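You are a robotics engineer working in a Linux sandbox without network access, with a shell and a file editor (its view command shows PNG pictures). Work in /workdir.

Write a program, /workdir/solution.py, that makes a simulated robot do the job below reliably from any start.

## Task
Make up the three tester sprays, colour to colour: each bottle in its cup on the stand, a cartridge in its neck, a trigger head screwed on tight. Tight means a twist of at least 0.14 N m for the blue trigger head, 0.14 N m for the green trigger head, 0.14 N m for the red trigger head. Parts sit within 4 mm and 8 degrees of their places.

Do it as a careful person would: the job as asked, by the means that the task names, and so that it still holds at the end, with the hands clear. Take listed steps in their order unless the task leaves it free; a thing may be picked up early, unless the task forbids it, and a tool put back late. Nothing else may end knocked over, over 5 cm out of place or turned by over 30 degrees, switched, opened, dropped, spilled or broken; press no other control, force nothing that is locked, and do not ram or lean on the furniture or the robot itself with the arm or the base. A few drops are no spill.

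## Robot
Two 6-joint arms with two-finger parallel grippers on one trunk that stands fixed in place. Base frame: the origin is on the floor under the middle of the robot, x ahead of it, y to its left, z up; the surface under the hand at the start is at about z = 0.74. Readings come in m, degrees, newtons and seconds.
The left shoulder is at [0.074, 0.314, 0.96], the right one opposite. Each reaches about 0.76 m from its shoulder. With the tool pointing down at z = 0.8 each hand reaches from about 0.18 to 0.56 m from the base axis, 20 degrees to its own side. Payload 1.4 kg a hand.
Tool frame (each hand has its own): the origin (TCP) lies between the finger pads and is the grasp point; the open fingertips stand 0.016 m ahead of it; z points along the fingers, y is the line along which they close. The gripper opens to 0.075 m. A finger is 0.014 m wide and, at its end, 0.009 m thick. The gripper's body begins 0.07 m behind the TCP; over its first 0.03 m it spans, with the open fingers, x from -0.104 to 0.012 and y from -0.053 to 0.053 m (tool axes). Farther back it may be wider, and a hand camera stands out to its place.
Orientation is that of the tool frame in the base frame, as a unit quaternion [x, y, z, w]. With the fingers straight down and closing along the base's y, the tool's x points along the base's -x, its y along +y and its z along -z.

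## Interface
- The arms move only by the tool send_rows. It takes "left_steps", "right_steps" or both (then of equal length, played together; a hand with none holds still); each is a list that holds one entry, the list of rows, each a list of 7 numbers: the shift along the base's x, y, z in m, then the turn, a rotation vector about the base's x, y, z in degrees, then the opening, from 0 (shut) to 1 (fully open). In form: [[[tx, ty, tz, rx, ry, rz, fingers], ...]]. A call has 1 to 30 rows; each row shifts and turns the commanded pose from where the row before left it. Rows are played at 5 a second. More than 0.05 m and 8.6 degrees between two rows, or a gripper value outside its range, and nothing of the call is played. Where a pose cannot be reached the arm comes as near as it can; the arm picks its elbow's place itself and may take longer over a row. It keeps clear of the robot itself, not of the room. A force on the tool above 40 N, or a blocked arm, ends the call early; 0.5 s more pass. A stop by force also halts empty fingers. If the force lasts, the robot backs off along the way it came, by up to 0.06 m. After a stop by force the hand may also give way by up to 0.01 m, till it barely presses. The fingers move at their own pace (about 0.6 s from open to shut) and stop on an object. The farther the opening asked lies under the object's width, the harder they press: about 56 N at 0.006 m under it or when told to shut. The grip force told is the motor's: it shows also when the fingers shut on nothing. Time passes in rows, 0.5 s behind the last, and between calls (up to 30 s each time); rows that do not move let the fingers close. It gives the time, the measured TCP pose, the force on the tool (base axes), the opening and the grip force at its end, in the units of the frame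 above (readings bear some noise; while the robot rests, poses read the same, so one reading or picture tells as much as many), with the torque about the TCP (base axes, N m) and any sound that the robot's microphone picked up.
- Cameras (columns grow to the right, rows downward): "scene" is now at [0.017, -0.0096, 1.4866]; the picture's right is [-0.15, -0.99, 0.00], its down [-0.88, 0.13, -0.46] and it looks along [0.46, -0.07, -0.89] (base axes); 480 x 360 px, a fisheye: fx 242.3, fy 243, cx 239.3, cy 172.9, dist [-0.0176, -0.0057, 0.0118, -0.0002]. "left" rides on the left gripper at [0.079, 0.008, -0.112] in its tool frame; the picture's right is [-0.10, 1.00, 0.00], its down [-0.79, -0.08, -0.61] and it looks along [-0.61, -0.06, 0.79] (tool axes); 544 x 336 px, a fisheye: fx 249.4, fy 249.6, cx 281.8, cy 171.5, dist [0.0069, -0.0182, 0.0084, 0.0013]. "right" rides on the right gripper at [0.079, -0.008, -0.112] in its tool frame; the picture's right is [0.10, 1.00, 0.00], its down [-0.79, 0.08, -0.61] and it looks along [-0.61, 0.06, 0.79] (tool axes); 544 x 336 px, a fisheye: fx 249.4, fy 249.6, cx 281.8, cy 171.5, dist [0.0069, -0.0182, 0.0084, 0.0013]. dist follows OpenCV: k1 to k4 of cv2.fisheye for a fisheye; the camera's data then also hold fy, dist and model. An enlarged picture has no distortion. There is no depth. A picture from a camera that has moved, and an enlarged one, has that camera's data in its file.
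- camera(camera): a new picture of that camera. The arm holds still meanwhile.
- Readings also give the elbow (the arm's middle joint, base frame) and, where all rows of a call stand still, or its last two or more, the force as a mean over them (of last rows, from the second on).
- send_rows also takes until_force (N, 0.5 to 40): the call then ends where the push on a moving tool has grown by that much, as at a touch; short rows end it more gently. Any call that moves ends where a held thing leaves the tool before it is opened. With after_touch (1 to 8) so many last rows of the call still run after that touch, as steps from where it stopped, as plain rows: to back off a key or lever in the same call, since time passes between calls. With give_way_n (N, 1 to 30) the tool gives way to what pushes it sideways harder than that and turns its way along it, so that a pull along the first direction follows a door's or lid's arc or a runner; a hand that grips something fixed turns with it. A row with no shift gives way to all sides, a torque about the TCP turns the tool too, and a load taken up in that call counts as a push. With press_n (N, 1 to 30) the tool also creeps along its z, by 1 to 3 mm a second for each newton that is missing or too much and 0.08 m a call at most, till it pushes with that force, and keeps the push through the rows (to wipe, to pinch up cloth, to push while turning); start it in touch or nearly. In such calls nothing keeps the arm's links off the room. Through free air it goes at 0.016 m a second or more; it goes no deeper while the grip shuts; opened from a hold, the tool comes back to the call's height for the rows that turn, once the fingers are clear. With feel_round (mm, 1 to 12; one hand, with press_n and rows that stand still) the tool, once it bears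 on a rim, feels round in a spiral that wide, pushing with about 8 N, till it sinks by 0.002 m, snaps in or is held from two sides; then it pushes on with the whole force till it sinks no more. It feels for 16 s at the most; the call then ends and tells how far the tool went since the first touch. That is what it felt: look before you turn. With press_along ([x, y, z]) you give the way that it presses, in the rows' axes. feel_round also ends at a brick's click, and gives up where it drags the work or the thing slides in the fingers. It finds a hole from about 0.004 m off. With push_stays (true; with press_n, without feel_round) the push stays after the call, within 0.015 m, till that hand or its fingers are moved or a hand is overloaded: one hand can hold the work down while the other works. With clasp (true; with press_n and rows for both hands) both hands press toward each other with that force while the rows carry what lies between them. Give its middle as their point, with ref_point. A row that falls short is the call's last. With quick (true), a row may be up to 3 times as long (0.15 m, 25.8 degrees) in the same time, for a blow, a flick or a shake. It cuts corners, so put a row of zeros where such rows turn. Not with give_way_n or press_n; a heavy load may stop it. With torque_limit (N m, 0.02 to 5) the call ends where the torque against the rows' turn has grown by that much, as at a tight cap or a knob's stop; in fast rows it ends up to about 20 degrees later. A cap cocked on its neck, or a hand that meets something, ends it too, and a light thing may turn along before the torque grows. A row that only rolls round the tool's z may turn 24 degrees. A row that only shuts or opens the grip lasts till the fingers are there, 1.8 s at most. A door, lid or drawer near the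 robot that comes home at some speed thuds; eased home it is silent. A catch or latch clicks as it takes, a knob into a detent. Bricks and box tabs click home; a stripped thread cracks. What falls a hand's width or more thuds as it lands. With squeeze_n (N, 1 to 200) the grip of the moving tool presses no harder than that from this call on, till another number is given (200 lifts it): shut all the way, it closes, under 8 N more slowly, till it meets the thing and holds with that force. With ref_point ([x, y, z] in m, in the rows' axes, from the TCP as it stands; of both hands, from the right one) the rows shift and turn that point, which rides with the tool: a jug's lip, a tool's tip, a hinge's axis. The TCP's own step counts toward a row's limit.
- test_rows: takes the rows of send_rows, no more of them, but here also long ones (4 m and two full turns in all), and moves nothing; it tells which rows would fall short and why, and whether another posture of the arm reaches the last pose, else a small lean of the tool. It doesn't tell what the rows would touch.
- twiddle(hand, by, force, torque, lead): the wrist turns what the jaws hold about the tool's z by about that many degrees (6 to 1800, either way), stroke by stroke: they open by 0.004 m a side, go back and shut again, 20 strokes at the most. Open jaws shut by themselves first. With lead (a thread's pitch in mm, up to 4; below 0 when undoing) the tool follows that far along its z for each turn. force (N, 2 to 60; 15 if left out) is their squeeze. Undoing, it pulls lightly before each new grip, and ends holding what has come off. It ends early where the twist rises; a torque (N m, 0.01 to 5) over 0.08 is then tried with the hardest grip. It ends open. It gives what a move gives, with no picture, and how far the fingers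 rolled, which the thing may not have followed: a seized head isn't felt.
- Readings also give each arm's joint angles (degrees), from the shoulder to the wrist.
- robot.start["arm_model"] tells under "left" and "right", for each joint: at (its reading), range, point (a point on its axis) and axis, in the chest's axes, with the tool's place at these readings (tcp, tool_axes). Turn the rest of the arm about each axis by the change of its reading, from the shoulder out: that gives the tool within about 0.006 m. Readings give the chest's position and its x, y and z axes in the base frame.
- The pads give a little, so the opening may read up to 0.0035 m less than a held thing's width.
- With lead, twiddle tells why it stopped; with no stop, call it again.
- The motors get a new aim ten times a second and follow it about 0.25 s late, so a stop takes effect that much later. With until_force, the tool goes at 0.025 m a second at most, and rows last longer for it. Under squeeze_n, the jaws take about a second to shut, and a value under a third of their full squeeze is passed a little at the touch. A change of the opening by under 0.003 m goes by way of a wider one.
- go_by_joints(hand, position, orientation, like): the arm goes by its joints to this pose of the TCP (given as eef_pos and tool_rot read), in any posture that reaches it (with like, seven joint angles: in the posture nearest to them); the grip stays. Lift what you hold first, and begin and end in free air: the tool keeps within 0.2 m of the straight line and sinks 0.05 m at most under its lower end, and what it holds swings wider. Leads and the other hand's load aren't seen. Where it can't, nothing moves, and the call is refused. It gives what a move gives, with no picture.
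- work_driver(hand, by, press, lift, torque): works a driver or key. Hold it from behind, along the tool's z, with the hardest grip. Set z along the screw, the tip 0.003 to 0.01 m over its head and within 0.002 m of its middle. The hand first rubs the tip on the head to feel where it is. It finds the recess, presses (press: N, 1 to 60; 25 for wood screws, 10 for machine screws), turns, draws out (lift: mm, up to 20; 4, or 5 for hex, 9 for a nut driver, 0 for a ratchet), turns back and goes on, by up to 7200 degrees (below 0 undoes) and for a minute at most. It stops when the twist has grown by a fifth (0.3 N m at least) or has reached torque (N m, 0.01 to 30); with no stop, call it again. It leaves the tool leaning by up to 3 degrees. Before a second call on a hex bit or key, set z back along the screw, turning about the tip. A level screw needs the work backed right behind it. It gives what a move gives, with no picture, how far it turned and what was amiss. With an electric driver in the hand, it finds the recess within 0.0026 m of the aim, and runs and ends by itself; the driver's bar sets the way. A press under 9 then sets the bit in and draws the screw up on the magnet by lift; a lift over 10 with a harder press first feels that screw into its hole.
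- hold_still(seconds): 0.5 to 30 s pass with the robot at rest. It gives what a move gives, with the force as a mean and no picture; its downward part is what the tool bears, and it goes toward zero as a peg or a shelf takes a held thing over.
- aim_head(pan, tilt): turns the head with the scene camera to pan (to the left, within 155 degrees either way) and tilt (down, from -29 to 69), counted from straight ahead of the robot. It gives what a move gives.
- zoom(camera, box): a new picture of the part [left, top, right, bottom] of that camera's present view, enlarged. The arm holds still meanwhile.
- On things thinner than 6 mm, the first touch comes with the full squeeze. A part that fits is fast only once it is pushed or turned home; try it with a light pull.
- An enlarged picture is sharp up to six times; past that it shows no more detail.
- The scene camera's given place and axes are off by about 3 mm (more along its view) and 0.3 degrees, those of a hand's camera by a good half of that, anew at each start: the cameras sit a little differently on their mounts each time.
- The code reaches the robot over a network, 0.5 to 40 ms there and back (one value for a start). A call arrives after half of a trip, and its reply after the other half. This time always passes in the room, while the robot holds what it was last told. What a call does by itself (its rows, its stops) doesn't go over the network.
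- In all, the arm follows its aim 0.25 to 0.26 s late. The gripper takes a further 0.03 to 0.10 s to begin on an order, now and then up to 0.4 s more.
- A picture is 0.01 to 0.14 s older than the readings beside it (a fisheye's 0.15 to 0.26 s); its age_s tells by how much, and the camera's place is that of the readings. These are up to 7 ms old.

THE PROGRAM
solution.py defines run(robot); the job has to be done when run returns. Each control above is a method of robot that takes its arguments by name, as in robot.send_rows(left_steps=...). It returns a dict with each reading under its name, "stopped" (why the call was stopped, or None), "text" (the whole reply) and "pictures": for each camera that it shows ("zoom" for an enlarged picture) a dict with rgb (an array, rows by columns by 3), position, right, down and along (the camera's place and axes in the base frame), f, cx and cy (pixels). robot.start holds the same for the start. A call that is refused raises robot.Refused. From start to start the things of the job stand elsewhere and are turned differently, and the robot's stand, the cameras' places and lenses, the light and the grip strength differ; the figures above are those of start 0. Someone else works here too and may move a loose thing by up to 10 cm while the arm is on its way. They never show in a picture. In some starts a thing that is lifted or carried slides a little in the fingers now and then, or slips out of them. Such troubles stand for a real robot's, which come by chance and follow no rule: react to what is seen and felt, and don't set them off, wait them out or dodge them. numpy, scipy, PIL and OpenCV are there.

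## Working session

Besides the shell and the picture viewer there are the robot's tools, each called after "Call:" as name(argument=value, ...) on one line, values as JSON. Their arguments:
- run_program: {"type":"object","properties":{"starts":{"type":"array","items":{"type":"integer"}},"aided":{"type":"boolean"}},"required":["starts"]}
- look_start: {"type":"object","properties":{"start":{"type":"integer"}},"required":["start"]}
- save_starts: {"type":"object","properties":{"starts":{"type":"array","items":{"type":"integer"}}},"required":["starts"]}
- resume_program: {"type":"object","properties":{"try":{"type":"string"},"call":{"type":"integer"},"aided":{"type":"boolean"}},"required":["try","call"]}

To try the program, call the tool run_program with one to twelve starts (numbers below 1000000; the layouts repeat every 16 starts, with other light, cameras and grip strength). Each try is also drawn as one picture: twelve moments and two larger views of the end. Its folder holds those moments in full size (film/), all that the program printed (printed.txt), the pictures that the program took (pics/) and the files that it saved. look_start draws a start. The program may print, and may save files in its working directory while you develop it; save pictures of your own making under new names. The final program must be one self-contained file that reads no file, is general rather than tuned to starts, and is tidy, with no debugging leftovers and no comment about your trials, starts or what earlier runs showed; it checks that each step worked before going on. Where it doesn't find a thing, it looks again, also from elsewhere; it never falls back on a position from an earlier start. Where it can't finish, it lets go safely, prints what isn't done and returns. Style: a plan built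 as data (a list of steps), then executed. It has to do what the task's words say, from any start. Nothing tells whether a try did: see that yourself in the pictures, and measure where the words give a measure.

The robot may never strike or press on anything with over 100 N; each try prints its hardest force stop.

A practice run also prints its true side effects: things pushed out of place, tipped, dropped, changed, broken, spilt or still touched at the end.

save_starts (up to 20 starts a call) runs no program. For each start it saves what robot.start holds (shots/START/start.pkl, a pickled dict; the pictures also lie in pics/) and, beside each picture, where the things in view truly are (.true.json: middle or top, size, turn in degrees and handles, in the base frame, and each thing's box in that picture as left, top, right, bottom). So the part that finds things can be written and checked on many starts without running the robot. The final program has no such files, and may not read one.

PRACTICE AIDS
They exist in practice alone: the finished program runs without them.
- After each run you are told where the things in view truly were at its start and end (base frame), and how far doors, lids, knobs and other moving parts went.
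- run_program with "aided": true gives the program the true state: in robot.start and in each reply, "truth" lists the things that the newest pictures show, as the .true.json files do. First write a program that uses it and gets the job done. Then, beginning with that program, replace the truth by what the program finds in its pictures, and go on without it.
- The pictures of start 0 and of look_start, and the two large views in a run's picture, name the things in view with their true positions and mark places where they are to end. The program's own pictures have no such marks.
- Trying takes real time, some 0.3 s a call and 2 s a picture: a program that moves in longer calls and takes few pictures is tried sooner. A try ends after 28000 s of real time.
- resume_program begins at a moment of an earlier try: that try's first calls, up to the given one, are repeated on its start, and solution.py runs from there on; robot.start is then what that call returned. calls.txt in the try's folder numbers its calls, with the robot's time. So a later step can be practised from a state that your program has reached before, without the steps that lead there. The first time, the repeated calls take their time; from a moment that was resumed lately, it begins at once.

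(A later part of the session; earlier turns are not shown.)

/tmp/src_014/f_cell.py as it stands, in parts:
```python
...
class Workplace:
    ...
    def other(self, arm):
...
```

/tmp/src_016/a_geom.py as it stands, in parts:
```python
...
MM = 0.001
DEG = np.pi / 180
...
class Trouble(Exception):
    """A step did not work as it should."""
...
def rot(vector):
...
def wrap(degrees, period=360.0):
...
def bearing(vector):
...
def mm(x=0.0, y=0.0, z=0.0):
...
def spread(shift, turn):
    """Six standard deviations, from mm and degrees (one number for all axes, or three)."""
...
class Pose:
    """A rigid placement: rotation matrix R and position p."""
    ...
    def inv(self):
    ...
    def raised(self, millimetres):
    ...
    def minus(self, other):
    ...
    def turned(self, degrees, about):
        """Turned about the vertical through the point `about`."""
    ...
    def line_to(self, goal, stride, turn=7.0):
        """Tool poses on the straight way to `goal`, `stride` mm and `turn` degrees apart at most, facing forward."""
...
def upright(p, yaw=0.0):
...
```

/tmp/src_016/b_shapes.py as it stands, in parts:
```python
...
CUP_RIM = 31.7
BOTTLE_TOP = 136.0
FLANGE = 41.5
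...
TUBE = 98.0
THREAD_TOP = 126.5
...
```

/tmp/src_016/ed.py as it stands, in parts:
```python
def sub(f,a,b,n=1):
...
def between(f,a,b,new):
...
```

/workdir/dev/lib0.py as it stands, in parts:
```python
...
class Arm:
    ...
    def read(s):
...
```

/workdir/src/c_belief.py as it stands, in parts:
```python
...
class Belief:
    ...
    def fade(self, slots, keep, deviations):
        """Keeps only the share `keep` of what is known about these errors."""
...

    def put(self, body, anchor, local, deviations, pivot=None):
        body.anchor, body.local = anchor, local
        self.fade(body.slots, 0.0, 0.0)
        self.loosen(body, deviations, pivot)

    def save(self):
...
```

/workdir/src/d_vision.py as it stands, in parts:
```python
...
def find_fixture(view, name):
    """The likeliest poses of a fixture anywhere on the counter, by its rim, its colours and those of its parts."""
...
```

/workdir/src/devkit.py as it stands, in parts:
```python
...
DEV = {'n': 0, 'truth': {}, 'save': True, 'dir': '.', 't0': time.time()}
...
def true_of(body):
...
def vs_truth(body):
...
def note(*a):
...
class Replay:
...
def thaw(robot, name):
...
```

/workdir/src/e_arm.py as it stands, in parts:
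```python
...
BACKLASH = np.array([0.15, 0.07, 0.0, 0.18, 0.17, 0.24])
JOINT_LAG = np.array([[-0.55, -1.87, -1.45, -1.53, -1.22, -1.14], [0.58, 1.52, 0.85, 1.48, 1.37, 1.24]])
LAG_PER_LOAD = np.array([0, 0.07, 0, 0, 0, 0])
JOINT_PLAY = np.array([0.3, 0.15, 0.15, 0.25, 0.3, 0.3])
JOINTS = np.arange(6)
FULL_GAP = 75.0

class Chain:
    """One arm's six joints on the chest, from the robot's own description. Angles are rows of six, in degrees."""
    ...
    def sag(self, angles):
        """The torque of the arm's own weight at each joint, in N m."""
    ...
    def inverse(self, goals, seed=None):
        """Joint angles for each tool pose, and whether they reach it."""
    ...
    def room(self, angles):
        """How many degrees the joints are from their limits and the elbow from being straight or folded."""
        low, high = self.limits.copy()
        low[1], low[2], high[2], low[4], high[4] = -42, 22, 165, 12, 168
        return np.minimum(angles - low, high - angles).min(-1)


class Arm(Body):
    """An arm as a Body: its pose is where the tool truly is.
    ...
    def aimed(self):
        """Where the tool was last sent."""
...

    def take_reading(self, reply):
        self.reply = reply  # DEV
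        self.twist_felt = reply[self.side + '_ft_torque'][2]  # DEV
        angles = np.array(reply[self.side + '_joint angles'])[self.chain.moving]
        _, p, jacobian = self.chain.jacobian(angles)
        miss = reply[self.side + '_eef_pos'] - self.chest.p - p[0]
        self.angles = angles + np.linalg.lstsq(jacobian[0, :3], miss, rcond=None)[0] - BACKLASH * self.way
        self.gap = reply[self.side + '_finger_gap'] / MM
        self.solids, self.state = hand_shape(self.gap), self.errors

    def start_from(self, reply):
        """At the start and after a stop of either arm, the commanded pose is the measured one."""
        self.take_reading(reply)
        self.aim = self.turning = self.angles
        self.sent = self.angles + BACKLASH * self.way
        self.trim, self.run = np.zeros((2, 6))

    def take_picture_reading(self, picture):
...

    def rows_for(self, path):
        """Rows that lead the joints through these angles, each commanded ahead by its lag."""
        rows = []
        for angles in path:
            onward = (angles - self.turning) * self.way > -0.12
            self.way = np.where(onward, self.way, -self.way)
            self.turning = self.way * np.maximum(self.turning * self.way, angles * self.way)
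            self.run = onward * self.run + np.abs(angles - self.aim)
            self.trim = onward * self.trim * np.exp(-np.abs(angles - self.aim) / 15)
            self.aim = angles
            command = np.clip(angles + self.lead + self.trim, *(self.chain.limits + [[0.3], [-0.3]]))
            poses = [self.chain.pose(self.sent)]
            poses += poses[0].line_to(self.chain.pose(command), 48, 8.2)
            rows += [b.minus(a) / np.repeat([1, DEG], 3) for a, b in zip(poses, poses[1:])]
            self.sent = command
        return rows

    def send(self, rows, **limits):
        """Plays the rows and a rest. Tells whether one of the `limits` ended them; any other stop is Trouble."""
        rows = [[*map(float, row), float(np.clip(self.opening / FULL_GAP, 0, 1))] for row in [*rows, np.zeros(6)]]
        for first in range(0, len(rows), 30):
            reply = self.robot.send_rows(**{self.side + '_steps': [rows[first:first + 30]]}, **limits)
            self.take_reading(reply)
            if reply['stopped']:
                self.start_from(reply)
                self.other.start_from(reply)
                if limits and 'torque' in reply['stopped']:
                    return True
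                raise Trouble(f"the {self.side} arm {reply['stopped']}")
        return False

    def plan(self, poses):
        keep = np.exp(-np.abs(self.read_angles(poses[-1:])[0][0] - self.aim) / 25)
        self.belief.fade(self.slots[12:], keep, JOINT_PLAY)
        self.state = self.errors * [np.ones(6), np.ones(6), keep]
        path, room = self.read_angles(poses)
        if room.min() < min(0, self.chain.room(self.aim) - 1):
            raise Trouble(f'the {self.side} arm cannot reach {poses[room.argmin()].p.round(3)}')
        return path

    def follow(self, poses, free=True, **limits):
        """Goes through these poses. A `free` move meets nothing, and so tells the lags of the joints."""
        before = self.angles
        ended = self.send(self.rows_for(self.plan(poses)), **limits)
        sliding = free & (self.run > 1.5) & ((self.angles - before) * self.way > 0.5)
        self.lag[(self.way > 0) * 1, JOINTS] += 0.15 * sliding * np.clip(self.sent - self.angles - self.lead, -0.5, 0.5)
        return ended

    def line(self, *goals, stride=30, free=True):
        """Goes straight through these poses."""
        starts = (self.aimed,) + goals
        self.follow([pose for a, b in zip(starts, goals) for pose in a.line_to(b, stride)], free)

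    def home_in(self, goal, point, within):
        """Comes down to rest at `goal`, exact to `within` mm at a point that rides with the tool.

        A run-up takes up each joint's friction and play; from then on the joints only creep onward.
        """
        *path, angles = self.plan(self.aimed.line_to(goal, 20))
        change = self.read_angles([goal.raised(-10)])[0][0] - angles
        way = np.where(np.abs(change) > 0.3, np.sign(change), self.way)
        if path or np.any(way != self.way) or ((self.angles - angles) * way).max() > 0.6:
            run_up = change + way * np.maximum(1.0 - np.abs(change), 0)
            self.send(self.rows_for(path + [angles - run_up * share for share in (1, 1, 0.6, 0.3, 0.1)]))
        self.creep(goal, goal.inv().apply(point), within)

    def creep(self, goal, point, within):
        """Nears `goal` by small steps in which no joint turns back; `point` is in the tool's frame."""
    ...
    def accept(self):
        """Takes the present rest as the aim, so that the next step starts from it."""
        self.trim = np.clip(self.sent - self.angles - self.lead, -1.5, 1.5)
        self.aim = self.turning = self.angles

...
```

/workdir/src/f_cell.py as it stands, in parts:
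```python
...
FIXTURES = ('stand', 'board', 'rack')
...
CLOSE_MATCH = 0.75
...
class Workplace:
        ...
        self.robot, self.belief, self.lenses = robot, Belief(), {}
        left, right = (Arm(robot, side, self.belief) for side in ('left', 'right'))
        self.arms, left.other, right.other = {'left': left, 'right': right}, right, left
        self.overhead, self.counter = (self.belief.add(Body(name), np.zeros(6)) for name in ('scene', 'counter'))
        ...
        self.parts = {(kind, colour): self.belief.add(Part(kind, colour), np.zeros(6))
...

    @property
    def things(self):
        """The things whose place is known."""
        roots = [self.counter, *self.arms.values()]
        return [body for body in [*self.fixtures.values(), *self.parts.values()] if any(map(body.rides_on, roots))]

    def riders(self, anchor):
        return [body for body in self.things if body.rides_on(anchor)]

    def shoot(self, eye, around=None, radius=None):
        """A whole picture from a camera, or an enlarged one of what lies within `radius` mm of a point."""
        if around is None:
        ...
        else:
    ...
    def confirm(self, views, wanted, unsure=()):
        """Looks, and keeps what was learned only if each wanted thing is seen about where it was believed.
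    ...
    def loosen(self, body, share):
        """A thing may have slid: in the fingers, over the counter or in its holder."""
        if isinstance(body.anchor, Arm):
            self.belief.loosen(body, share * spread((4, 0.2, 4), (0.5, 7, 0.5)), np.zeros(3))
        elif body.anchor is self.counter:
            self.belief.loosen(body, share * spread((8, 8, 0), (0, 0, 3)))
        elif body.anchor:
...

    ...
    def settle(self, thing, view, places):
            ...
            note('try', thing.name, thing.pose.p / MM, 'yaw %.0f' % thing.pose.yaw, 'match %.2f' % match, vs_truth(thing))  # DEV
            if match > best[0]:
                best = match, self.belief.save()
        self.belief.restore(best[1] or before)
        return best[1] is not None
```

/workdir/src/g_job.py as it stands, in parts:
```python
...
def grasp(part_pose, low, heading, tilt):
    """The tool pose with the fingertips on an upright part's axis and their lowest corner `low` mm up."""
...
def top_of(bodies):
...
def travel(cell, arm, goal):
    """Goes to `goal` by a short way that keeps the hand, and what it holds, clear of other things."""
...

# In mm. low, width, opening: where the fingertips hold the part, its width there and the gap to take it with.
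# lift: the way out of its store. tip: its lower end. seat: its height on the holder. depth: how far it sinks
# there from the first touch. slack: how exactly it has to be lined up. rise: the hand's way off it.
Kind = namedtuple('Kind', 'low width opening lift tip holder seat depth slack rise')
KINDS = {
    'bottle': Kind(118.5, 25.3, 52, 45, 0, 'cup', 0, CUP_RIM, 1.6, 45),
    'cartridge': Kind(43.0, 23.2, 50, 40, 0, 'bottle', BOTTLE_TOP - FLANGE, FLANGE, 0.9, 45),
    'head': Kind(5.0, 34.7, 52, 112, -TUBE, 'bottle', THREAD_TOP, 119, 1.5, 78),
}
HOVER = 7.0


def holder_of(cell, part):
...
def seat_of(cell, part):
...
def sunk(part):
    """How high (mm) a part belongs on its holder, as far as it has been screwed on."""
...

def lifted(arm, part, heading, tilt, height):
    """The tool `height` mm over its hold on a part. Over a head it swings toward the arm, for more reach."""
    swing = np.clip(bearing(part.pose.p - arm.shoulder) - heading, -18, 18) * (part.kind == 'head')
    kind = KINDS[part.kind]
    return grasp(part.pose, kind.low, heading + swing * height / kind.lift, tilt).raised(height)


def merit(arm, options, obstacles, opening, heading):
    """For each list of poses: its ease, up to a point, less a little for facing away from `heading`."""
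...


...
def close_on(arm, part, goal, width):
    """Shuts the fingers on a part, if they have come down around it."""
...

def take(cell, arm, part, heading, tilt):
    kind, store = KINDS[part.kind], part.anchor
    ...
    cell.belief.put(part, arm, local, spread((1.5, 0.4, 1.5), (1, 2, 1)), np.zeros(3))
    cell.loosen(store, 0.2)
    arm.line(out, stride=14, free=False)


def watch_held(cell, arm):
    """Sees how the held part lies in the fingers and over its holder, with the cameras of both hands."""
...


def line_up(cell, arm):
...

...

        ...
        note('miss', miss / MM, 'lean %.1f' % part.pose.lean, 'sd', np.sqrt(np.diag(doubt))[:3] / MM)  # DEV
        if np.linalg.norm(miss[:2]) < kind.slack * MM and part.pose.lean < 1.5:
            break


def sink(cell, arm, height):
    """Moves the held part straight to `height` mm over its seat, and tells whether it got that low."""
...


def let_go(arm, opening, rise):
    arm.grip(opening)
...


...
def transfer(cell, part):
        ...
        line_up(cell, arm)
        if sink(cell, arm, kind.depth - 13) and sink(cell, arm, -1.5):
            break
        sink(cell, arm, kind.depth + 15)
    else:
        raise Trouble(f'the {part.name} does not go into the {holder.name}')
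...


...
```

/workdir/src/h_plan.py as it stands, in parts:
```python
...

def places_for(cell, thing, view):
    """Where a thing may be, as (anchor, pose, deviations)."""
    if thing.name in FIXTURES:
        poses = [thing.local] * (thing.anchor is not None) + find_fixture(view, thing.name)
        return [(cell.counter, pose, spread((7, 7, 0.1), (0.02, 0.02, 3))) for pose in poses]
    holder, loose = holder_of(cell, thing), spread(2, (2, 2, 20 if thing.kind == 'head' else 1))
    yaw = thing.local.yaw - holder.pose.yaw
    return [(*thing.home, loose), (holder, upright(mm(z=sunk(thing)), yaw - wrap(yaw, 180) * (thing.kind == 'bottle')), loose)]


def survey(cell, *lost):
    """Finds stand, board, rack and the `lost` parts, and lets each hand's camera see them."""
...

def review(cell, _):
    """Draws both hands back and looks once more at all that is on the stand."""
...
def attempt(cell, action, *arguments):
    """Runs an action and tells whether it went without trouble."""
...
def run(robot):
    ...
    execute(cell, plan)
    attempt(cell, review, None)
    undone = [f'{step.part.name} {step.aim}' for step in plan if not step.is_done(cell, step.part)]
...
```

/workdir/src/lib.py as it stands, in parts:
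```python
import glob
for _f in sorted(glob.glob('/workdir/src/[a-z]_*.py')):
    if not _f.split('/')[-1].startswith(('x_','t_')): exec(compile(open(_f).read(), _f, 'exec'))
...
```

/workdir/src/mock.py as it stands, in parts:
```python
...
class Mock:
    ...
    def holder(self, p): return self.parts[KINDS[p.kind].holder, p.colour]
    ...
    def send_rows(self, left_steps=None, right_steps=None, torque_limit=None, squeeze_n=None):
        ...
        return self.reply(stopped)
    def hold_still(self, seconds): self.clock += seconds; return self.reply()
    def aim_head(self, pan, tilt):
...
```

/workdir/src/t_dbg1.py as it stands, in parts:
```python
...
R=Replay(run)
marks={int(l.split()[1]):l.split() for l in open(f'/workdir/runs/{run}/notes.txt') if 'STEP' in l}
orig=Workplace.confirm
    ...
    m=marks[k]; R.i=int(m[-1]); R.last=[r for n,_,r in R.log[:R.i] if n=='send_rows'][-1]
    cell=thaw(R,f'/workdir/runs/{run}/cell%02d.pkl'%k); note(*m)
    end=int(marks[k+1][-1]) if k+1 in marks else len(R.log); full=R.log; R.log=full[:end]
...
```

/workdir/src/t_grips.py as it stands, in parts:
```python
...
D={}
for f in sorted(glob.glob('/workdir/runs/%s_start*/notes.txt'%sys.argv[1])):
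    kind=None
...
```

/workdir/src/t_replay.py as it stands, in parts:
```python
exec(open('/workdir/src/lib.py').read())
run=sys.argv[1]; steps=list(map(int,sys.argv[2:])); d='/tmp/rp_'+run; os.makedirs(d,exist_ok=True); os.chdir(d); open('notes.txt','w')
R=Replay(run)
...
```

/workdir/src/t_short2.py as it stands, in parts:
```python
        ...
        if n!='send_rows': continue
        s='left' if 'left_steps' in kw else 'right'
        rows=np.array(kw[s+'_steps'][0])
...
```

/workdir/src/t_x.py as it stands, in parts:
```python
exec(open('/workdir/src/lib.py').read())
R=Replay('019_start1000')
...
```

```bash
cd /workdir/src; cp -r /workdir/src /tmp/src_019; cat > /tmp/e1.py <<'EOF'
import sys; sys.path.insert(0,'/workdir/src')
from ed import *
f='e_arm.py'
sub(f,"low[1], low[2], high[2], low[4], high[4] = -42, 22, 165, 12, 168","low[1], low[2], high[2], low[4], high[4] = -42, 32, 165, 12, 168")
sub(f,"JOINTS = np.arange(6)\n","RUN_UP = np.array([0.6, 1, 1, 1, 1, 1])\nJOINTS = np.arange(6)\n")
between(f,"    @property\n    def lead(self):","    def take_reading",'''    @property
    def heading_row(self):
        """Picks, from a table with a row for each way, what belongs to each joint's present way."""
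        return (self.way > 0) * 1, JOINTS

    @property
    def lead(self):
        """How far each joint has to be commanded ahead to go on in its present way."""
        return self.lag[self.ways] * (1 + LAG_PER_LOAD * (self.chain.sag(self.aim) - 8))

'''.replace('heading_row','ways'))
sub(f,"        self.trim, self.run = np.zeros((2, 6))\n",'''        self.trim, self.run = np.zeros((2, 6)), np.zeros(6)

    def rebase(self):
        """Commands the arm to just where it is read to be, so that later rows count from a known pose."""
        pose = self.chest @ self.chain.pose(self.angles + BACKLASH * self.way)
        self.start_from(self.robot.go_by_joints(
            hand=self.side, position=pose.p.tolist(), orientation=Rotation.from_matrix(pose.R).as_quat().tolist()))
        self.sent = self.chain.inverse([self.chest.inv() @ pose], self.sent)[0][0]
''')
between(f,"    def rows_for(self, path):","    def plan(self",'''    def rows_for(self, path):
        """Rows that lead the joints through these angles, each commanded ahead by its lag.

        Joints that turn back at the outset get a row to take up their lag before any joint moves.
        """
        commands = []
        for angles in path:
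            onward = (angles - self.turning) * self.way > -0.12
            self.way = np.where(onward, self.way, -self.way)
            if not commands and not onward.all():
                commands.append(self.aim + self.lead + self.trim[self.ways])
            self.turning = self.way * np.maximum(self.turning * self.way, angles * self.way)
            self.run = onward * self.run + np.abs(angles - self.aim)
            self.trim *= np.exp(-np.abs(angles - self.aim) / 15)
            self.aim = angles
            commands.append(angles + self.lead + self.trim[self.ways])
        poses = [self.chain.pose(self.sent)]
        for self.sent in np.clip(commands, *(self.chain.limits + [[0.3], [-0.3]])):
            poses += poses[-1].line_to(self.chain.pose(self.sent), 48, 8.2)
        return [b.minus(a) / np.repeat([1, DEG], 3) for a, b in zip(poses, poses[1:])]

    def send(self, rows, **limits):
        """Plays the rows and a rest. Tells whether one of the `limits` ended them; any other stop is Trouble."""
        rows = [[*map(float, row), float(np.clip(self.opening / FULL_GAP, 0, 1))] for row in [*rows, np.zeros(6)]]
        for first in range(0, len(rows), 30):
            reply = self.robot.send_rows(**{self.side + '_steps': [rows[first:first + 30]]}, **limits)
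            self.take_reading(reply)
            if reply['stopped']:
                self.start_from(reply)
                self.other.start_from(reply)
                if limits and 'torque' in reply['stopped']:
                    return True
                raise Trouble(f"the {self.side} arm {reply['stopped']}")
            if any('out of reach' in name for name in reply):
                self.rebase()
                if len(rows) > 1:
                    raise Trouble(f'the {self.side} arm falls short of its way')
        return False

''')
between(f,"    def follow(self","    def line(self",'''    def follow(self, poses, free=True, **limits):
        """Goes through these poses. A `free` move meets nothing, and so tells the lags of the joints."""
        before = self.angles
        ended = self.send(self.rows_for(self.plan(poses)), **limits)
        miss = self.pose.minus(poses[-1]) / spread(1, 1)  # DEV
        note('far', miss) if free and np.abs(miss / np.repeat([10, 2], 3)).max() > 1 else 0  # DEV
        if free and np.abs(self.pose.minus(poses[-1]) / spread(25, 4.5)).max() > 1:
            self.rebase()
            raise Trouble(f'the {self.side} arm is held back')
        sliding = free & (self.run > 1.5) & ((self.angles - before) * self.way > 0.5)
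        self.lag[self.ways] += 0.15 * sliding * np.clip(self.sent - self.angles - self.lead, -0.5, 0.5)
        self.lag = np.clip(self.lag, JOINT_LAG - 0.8, JOINT_LAG + 0.8)
        return ended

''')
sub(f,"run_up = change + way * np.maximum(1.0 - np.abs(change), 0)","run_up = change + way * np.maximum(RUN_UP - np.abs(change), 0)")
sub(f,"        self.trim = np.clip(self.sent - self.angles - self.lead, -1.5, 1.5)","        self.trim[self.ways] = np.clip(self.sent - self.angles - self.lead, -1.5, 1.5)")

f='c_belief.py'
sub(f,"    def put(self, body",'''    def spin(self, body, degrees):
        """The body may have turned by so much about its own upright axis."""
        turn = np.r_[0, 0, 0, body.local.R[:, 2] * degrees * DEG]
        self.cov[np.ix_(body.slots, body.slots)] += np.outer(turn, turn)

    def put(self, body''')
f='f_cell.py'
sub(f,"            self.belief.loosen(body, share * spread((4, 0.2, 4), (0.5, 7, 0.5)), np.zeros(3))\n","            self.belief.loosen(body, share * spread((4, 0.2, 4), (0.5, 7, 0.5)), np.zeros(3))\n            self.belief.spin(body, share * 6)\n")
f='g_job.py'
sub(f,"    cell.loosen(store, 0.2)\n","    cell.belief.spin(part, 5)\n    cell.loosen(store, 0.2)\n")
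EOF
python3 /tmp/e1.py; cat > t_yaw.py <<'EOF'
exec(open('/workdir/src/lib.py').read())
# replays only the looks of the bottle steps
run=sys.argv[1]; d='/tmp/rp_'+run; os.makedirs(d,exist_ok=True); os.chdir(d); open('notes.txt','w')
R=Replay(run)
marks={int(l.split()[1]):l.split() for l in open(f'/workdir/runs/{run}/notes.txt') if 'STEP' in l}
Arm.follow=lambda self,poses,free=True,**k: (self.send(self.rows_for(self.plan(poses))),False)[1]
Chain.room=lambda self,a: np.full(np.shape(a)[:-1],20.)
for k in map(int,sys.argv[2:]):
    m=marks[k]; R.i=int(m[-1]); R.last=[r for n,_,r in R.log[:R.i] if n=='send_rows'][-1]
    for _,_,r in R.log[:R.i]: DEV['truth'].update({x['name']:x for t in [r.get('truth') or []] for x in (t['things'] if isinstance(t,dict) else t)})
    cell=thaw(R,f'/workdir/runs/{run}/cell%02d.pkl'%k); note(*m); part=cell.parts[m[4],m[3]]
    for a in cell.arms.values(): a.trim=np.zeros((2,6))
    end=int(marks[k+1][-1]); held=False; n=0
    while R.i<end and n<3:
        name,kw,r=R.log[R.i]
        if name=='send_rows':
            R.i+=1; arm=cell.arms['left' if 'left_steps' in kw else 'right']; rows=np.array(kw[arm.side+'_steps'][0]); old=arm.angles
            arm.take_reading(r); mv=arm.angles-old; arm.way=np.where(np.abs(mv)>0.4,np.sign(mv),arm.way); arm.take_reading(r)
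            keep=np.exp(-np.abs(mv)/25); cell.belief.fade(arm.slots[12:],keep,JOINT_PLAY); arm.state=arm.errors*[np.ones(6),np.ones(6),keep]
            if rows[-1,6]==0 and not held:
                held=arm; local = arm.pose.inv() @ part.pose
                local = Pose(rot([np.arcsin(local.R[1, 2]) * np.sign(local.R[2, 2]), 0, 0]) @ local.R, local.p * [1, 0, 1])
                cell.belief.put(part, arm, local, spread((1.5, 0.4, 1.5), (1, 2, 1)), np.zeros(3)); cell.belief.spin(part,float(os.environ.get('SPIN',5)))
            if held is arm and rows[-1,6]>0: break
        elif name=='camera' and not held: cell.confirm([cell.shoot(cell.arms[kw['camera']].eye)],[part])
        elif name=='camera':
            watch_held(cell,held); n+=1; t=true_of(part)
            v=np.r_[0,0,0,part.local.R[:,2]]; sd=np.sqrt(v@cell.belief.cov[np.ix_(part.slots,part.slots)]@v)/DEG
            print(run[-4:],k,'true turn %.0f'%wrap(t['yaw']-cell.fixtures['stand'].pose.yaw,180),'dyaw %.1f sd %.1f'%(wrap(part.pose.yaw-t['yaw'],180),sd),end=' | ')
        else: R.i+=1
    print()
EOF
export OMP_NUM_THREADS=1; (python3 t_yaw.py 019_start1004 0 1 2; python3 t_yaw.py 019_start1006 0 1 2 ) > /tmp/o1 2>&1 & (python3 t_yaw.py 015_start12 0 1 2; python3 t_yaw.py 015_start5 0 1 2) > /tmp/o2 2>&1; wait; cat /tmp/o1 /tmp/o2 | tail -30
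```

```text
1004 0 true turn 9 dyaw -3.0 sd 1.3 | 1004 0 true turn 8 dyaw -1.4 sd 1.1 | 1004 0 true turn 8 dyaw -1.5 sd 0.9 | 
1004 1 true turn -1 dyaw 2.3 sd 0.9 | 1004 1 true turn -1 dyaw 2.1 sd 0.7 | 1004 1 true turn -1 dyaw 1.9 sd 0.6 | 
Traceback (most recent call last):
  File "/workdir/src/t_yaw.py", line 13, in <module>
    end=int(marks[k+1][-1]); held=False; n=0
            ~~~~~^^^^^
KeyError: 3
1006 0 true turn -0 dyaw 1.8 sd 1.1 | 1006 0 true turn -0 dyaw 1.8 sd 0.9 | 1006 0 true turn -0 dyaw 1.9 sd 0.8 | 
1006 1 true turn -0 dyaw 1.8 sd 1.1 | 1006 1 true turn -0 dyaw 2.5 sd 0.7 | 1006 1 true turn -0 dyaw 2.1 sd 0.6 | 
1006 2 true turn -4 dyaw 2.6 sd 1.1 | 1006 2 true turn -3 dyaw 1.2 sd 0.6 | 1006 2 true turn -2 dyaw 0.8 sd 0.5 | 
Traceback (most recent call last):
  File "/workdir/src/t_yaw.py", line 25, in <module>
    elif name=='camera' and not held: cell.confirm([cell.shoot(cell.arms[kw['camera']].eye)],[part])
                                      ~~~~~~~~~~~~^^^^^^^^^^^^^^^^^^^^^^^^^^^^^^^^^^^^^^^^^^^^^^^^^^
  File "/workdir/src/f_cell.py", line 86, in confirm
    self.loosen(body, slide)
    ~~~~~~~~~~~^^^^^^^^^^^^^
  File "/workdir/src/f_cell.py", line 105, in loosen
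    elif body.anchor is self.counter:
                        ^^^^^^^^^^^^
AttributeError: 'Workplace' object has no attribute 'counter'
Traceback (most recent call last):
  File "/workdir/src/t_yaw.py", line 13, in <module>
    end=int(marks[k+1][-1]); held=False; n=0
            ~~~~~^^^^^
KeyError: 1
```

```bash
cd /workdir/src; cat > /tmp/e2.py <<'EOF'
import sys; sys.path.insert(0,'/workdir/src')
from ed import *
f='e_arm.py'
sub(f,"((self.angles - angles) * way).max() > 0.6:","((self.angles - angles) * way / RUN_UP).max() > 0.5:")
f='g_job.py'
between(f,"# In mm. low","HOVER = 7.0",'''# In mm. low, width, opening: where the fingertips hold the part, its width there and the gap to take it with.
# lift: the way out of its store. tip: its lower end. seat: its height on the holder. depth: how far it sinks
# there from the first touch. slack: how exactly it has to be lined up. drop: how much of the way it may be
# left to slide by itself. rise: the hand's way off it.
Kind = namedtuple('Kind', 'low width opening lift tip holder seat depth slack drop rise')
KINDS = {
    'bottle': Kind(118.5, 25.3, 52, 45, 0, 'cup', 0, CUP_RIM, 1.6, 9, 45),
    'cartridge': Kind(43.0, 23.2, 50, 40, 0, 'bottle', BOTTLE_TOP - FLANGE, FLANGE, 0.9, 13, 45),
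    'head': Kind(5.0, 34.7, 52, 112, -TUBE, 'bottle', THREAD_TOP, 119, 1.5, 7, 78),
}
STRAIGHT_LIFT = 42.0
''')
between(f,"def lifted(","def merit(",'''def lifted(arm, part, heading, tilt, height):
    """The tool `height` mm over its hold on a part. High over a head it swings toward the arm, for more reach."""
    swing = np.clip(bearing(part.pose.p - arm.shoulder) - heading, -18, 18) * (part.kind == 'head')
    share = np.interp(height, [STRAIGHT_LIFT, KINDS['head'].lift], [0, 1])
    return grasp(part.pose, KINDS[part.kind].low, heading + swing * share, tilt).raised(height)


''')
between(f,"def take(","def watch_held(",'''def draw_out(arm, stages):
    """Lifts the held part through these poses, correcting its course at each; where it binds, it begins again."""
    bottom = arm.aimed
    for _ in range(3):
        behind = 0.0
        for pose in stages:
            arm.line(pose, stride=10, free=False)
            behind += (pose.p[2] - arm.pose.p[2]) / MM
            note('lift', round((pose.p[2] - bottom.p[2]) / MM / 10), arm.pose.minus(pose) / spread(1, 1), 'behind %.0f' % behind)  # DEV
            if behind > 20:
                break
            arm.accept()
        else:
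            return
        arm.trim[:] = 0
        arm.line(bottom, stride=10, free=False)
    raise Trouble(f'the {arm.held.name} sticks fast')


def take(cell, arm, part, heading, tilt):
    kind, store = KINDS[part.kind], part.anchor
    above = (top_of([part]) - part.pose.p[2]) / MM + 18 - kind.low
    arm.opening = kind.opening
    for _ in range(3):
        over = lifted(arm, part, heading, tilt, above)
        if np.linalg.norm(over.p - arm.aimed.p) < 7 * MM:
            break
        travel(cell, arm, over)
        predicted = arm.pose.inv() @ part.pose  # DEV
        cell.confirm([cell.shoot(arm.eye)], [store, part])
        note('part moved by', (arm.pose.inv() @ part.pose).minus(predicted) / spread(1, 1), vs_truth(part))  # DEV
    arm.line(*(lifted(arm, part, heading, tilt, height) for height in (above - 4, min(above - 6, STRAIGHT_LIFT), 10)), stride=12)
    predicted = arm.pose.inv() @ part.pose  # DEV
    cell.confirm([cell.shoot(arm.eye)], [part])
    note('part moved by', (arm.pose.inv() @ part.pose).minus(predicted) / spread(1, 1), vs_truth(part))  # DEV
    lift = kind.depth + HOVER if store is holder_of(cell, part) else kind.lift
    heights = [height for height in (0, 7, 22, STRAIGHT_LIFT) if height < lift - 12] + [lift]
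    goal, *stages = (lifted(arm, part, heading, tilt, height) for height in heights)
    arm.accept()
    arm.line(goal.raised(1.5), stride=5)
    arm.creep(goal, np.zeros(3), 1.5)
    if np.linalg.norm(arm.pose.p - goal.p) > 2.5 * MM:
        arm.home_in(goal, goal.p, 1.5)
    close_on(arm, part, goal, kind.width)
    local = arm.pose.inv() @ part.pose
    local = Pose(rot([np.arcsin(local.R[1, 2]) * np.sign(local.R[2, 2]), 0, 0]) @ local.R, local.p * [1, 0, 1])
    cell.belief.put(part, arm, local, spread((1.5, 0.4, 1.5), (1, 2, 1)), np.zeros(3))
    cell.belief.spin(part, 5)
    cell.loosen(store, 0.2)
    draw_out(arm, stages)


''')
sub(f,"        if np.linalg.norm(miss[:2]) < kind.slack * MM and part.pose.lean < 1.5:","        askew = abs(wrap(part.pose.yaw - seat_of(cell, part).yaw, 180)) * (part.kind == 'bottle')\n        if np.linalg.norm(miss[:2]) < kind.slack * MM and part.pose.lean < 1.5 and askew < 2.5:")
between(f,"def sink(","def let_go(",'''def over_holder(cell, arm, height):
    """The tool straight over or under its aim, with the held part `height` mm over its seat."""
    part = arm.held
    return arm.aimed.raised(height - ((arm.aimed @ part.local).p - seat_of(cell, part).p)[2] / MM)


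def sink(cell, arm, height, short):
    """Lowers the held part to `height`, twisting it where it catches; tells whether it got within `short` mm."""
    goal = over_holder(cell, arm, height)
    for twist in (0, 7, -7, 0):
        arm.line(goal.turned(twist, arm.held.pose.p), stride=8, free=False)
        note('sink', height, arm.pose.minus(goal) / spread(1, 1), arm.reply[arm.side + '_force'], vs_truth(arm.held))  # DEV
        if arm.pose.p[2] - goal.p[2] < short * MM:
            return True
    return False


''')
sub(f,'''        if sink(cell, arm, kind.depth - 13) and sink(cell, arm, -1.5):
            break
        sink(cell, arm, kind.depth + 15)
''','''        if sink(cell, arm, kind.depth - 14, 7) and sink(cell, arm, -1.5, kind.drop):
            break
        arm.line(over_holder(cell, arm, kind.depth + 15), stride=8, free=False)
        cell.loosen(part, 0.5)
''')
f='f_cell.py'
sub(f,'''            if match > best[0]:
                best = match, self.belief.save()
        self.belief.restore''','''            if match > best[0]:
                best = match, self.belief.save()
            if match > CLOSE_MATCH and not fresh:
                break
        self.belief.restore''')
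f='h_plan.py'
between(f,"def places_for(","    holder, loose",'''def places_for(cell, thing, view):
    """Where a thing may be, as (anchor, pose, deviations); first where it is believed."""
    if thing.name in FIXTURES:
        loose, known = spread((7, 7, 0.1), (0.02, 0.02, 3)), thing.anchor and thing.local
        if known:
            yield cell.counter, known, loose
        for pose in find_fixture(view, thing.name):
            if not known or np.abs(pose.minus(known) / spread(200, 80)).max() < 1:
                yield cell.counter, pose, loose
        return
''')
sub(f,"    return [(*thing.home, loose), (holder, upright(mm(z=sunk(thing)), yaw - wrap(yaw, 180) * (thing.kind == 'bottle')), loose)]",
"    yield *thing.home, loose\n    yield holder, upright(mm(z=sunk(thing)), yaw - wrap(yaw, 180) * (thing.kind == 'bottle')), loose")
sub(f,"def review(cell, _):","def review(cell):")
sub(f,"attempt(cell, review, None)","attempt(cell, review)")
f='mock.py'
sub(f,"    def hold_still(",'''    def go_by_joints(self, hand, position, orientation):
        a = self.arms[hand]; a.cmd = Pose(Rotation.from_quat(orientation).as_matrix(), np.subtract(position, [0, 0, 0.96])); a.qc = a.chain.inverse([a.cmd], a.q)[0][0]; print('   MOCK rebase')
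        return self.reply()
    def hold_still(''')
EOF
python3 /tmp/e2.py; ./build.sh x_7.py; time ./runmock.sh x_7.py 1 2 3 4
```

```text
1800 ../solution.py
=== layout 1
    route 13 -1
    route 3 0
   MOCK hand touches blue head right -3 at 206
    route 6 1
    route 6 1
    route 3 1
    route 9 1
    route 7 -1
VERDICT ok clock 491 calls 227 pics 103
=== layout 2
    route 66 -1
    route 9 1
    route 9 1
    route 3 0
    route 3 1
VERDICT ok clock 502 calls 233 pics 103
=== layout 3
   MOCK hand touches blue head right -3 at 3
    route 3 2
    route 3 2
VERDICT ok clock 539 calls 249 pics 106
=== layout 4
    route 3 0
    route 3 0
    route 3 0
VERDICT ok clock 515 calls 242 pics 105
real	8m3.712s
user	15m5.758s
sys	0m8.314s
```

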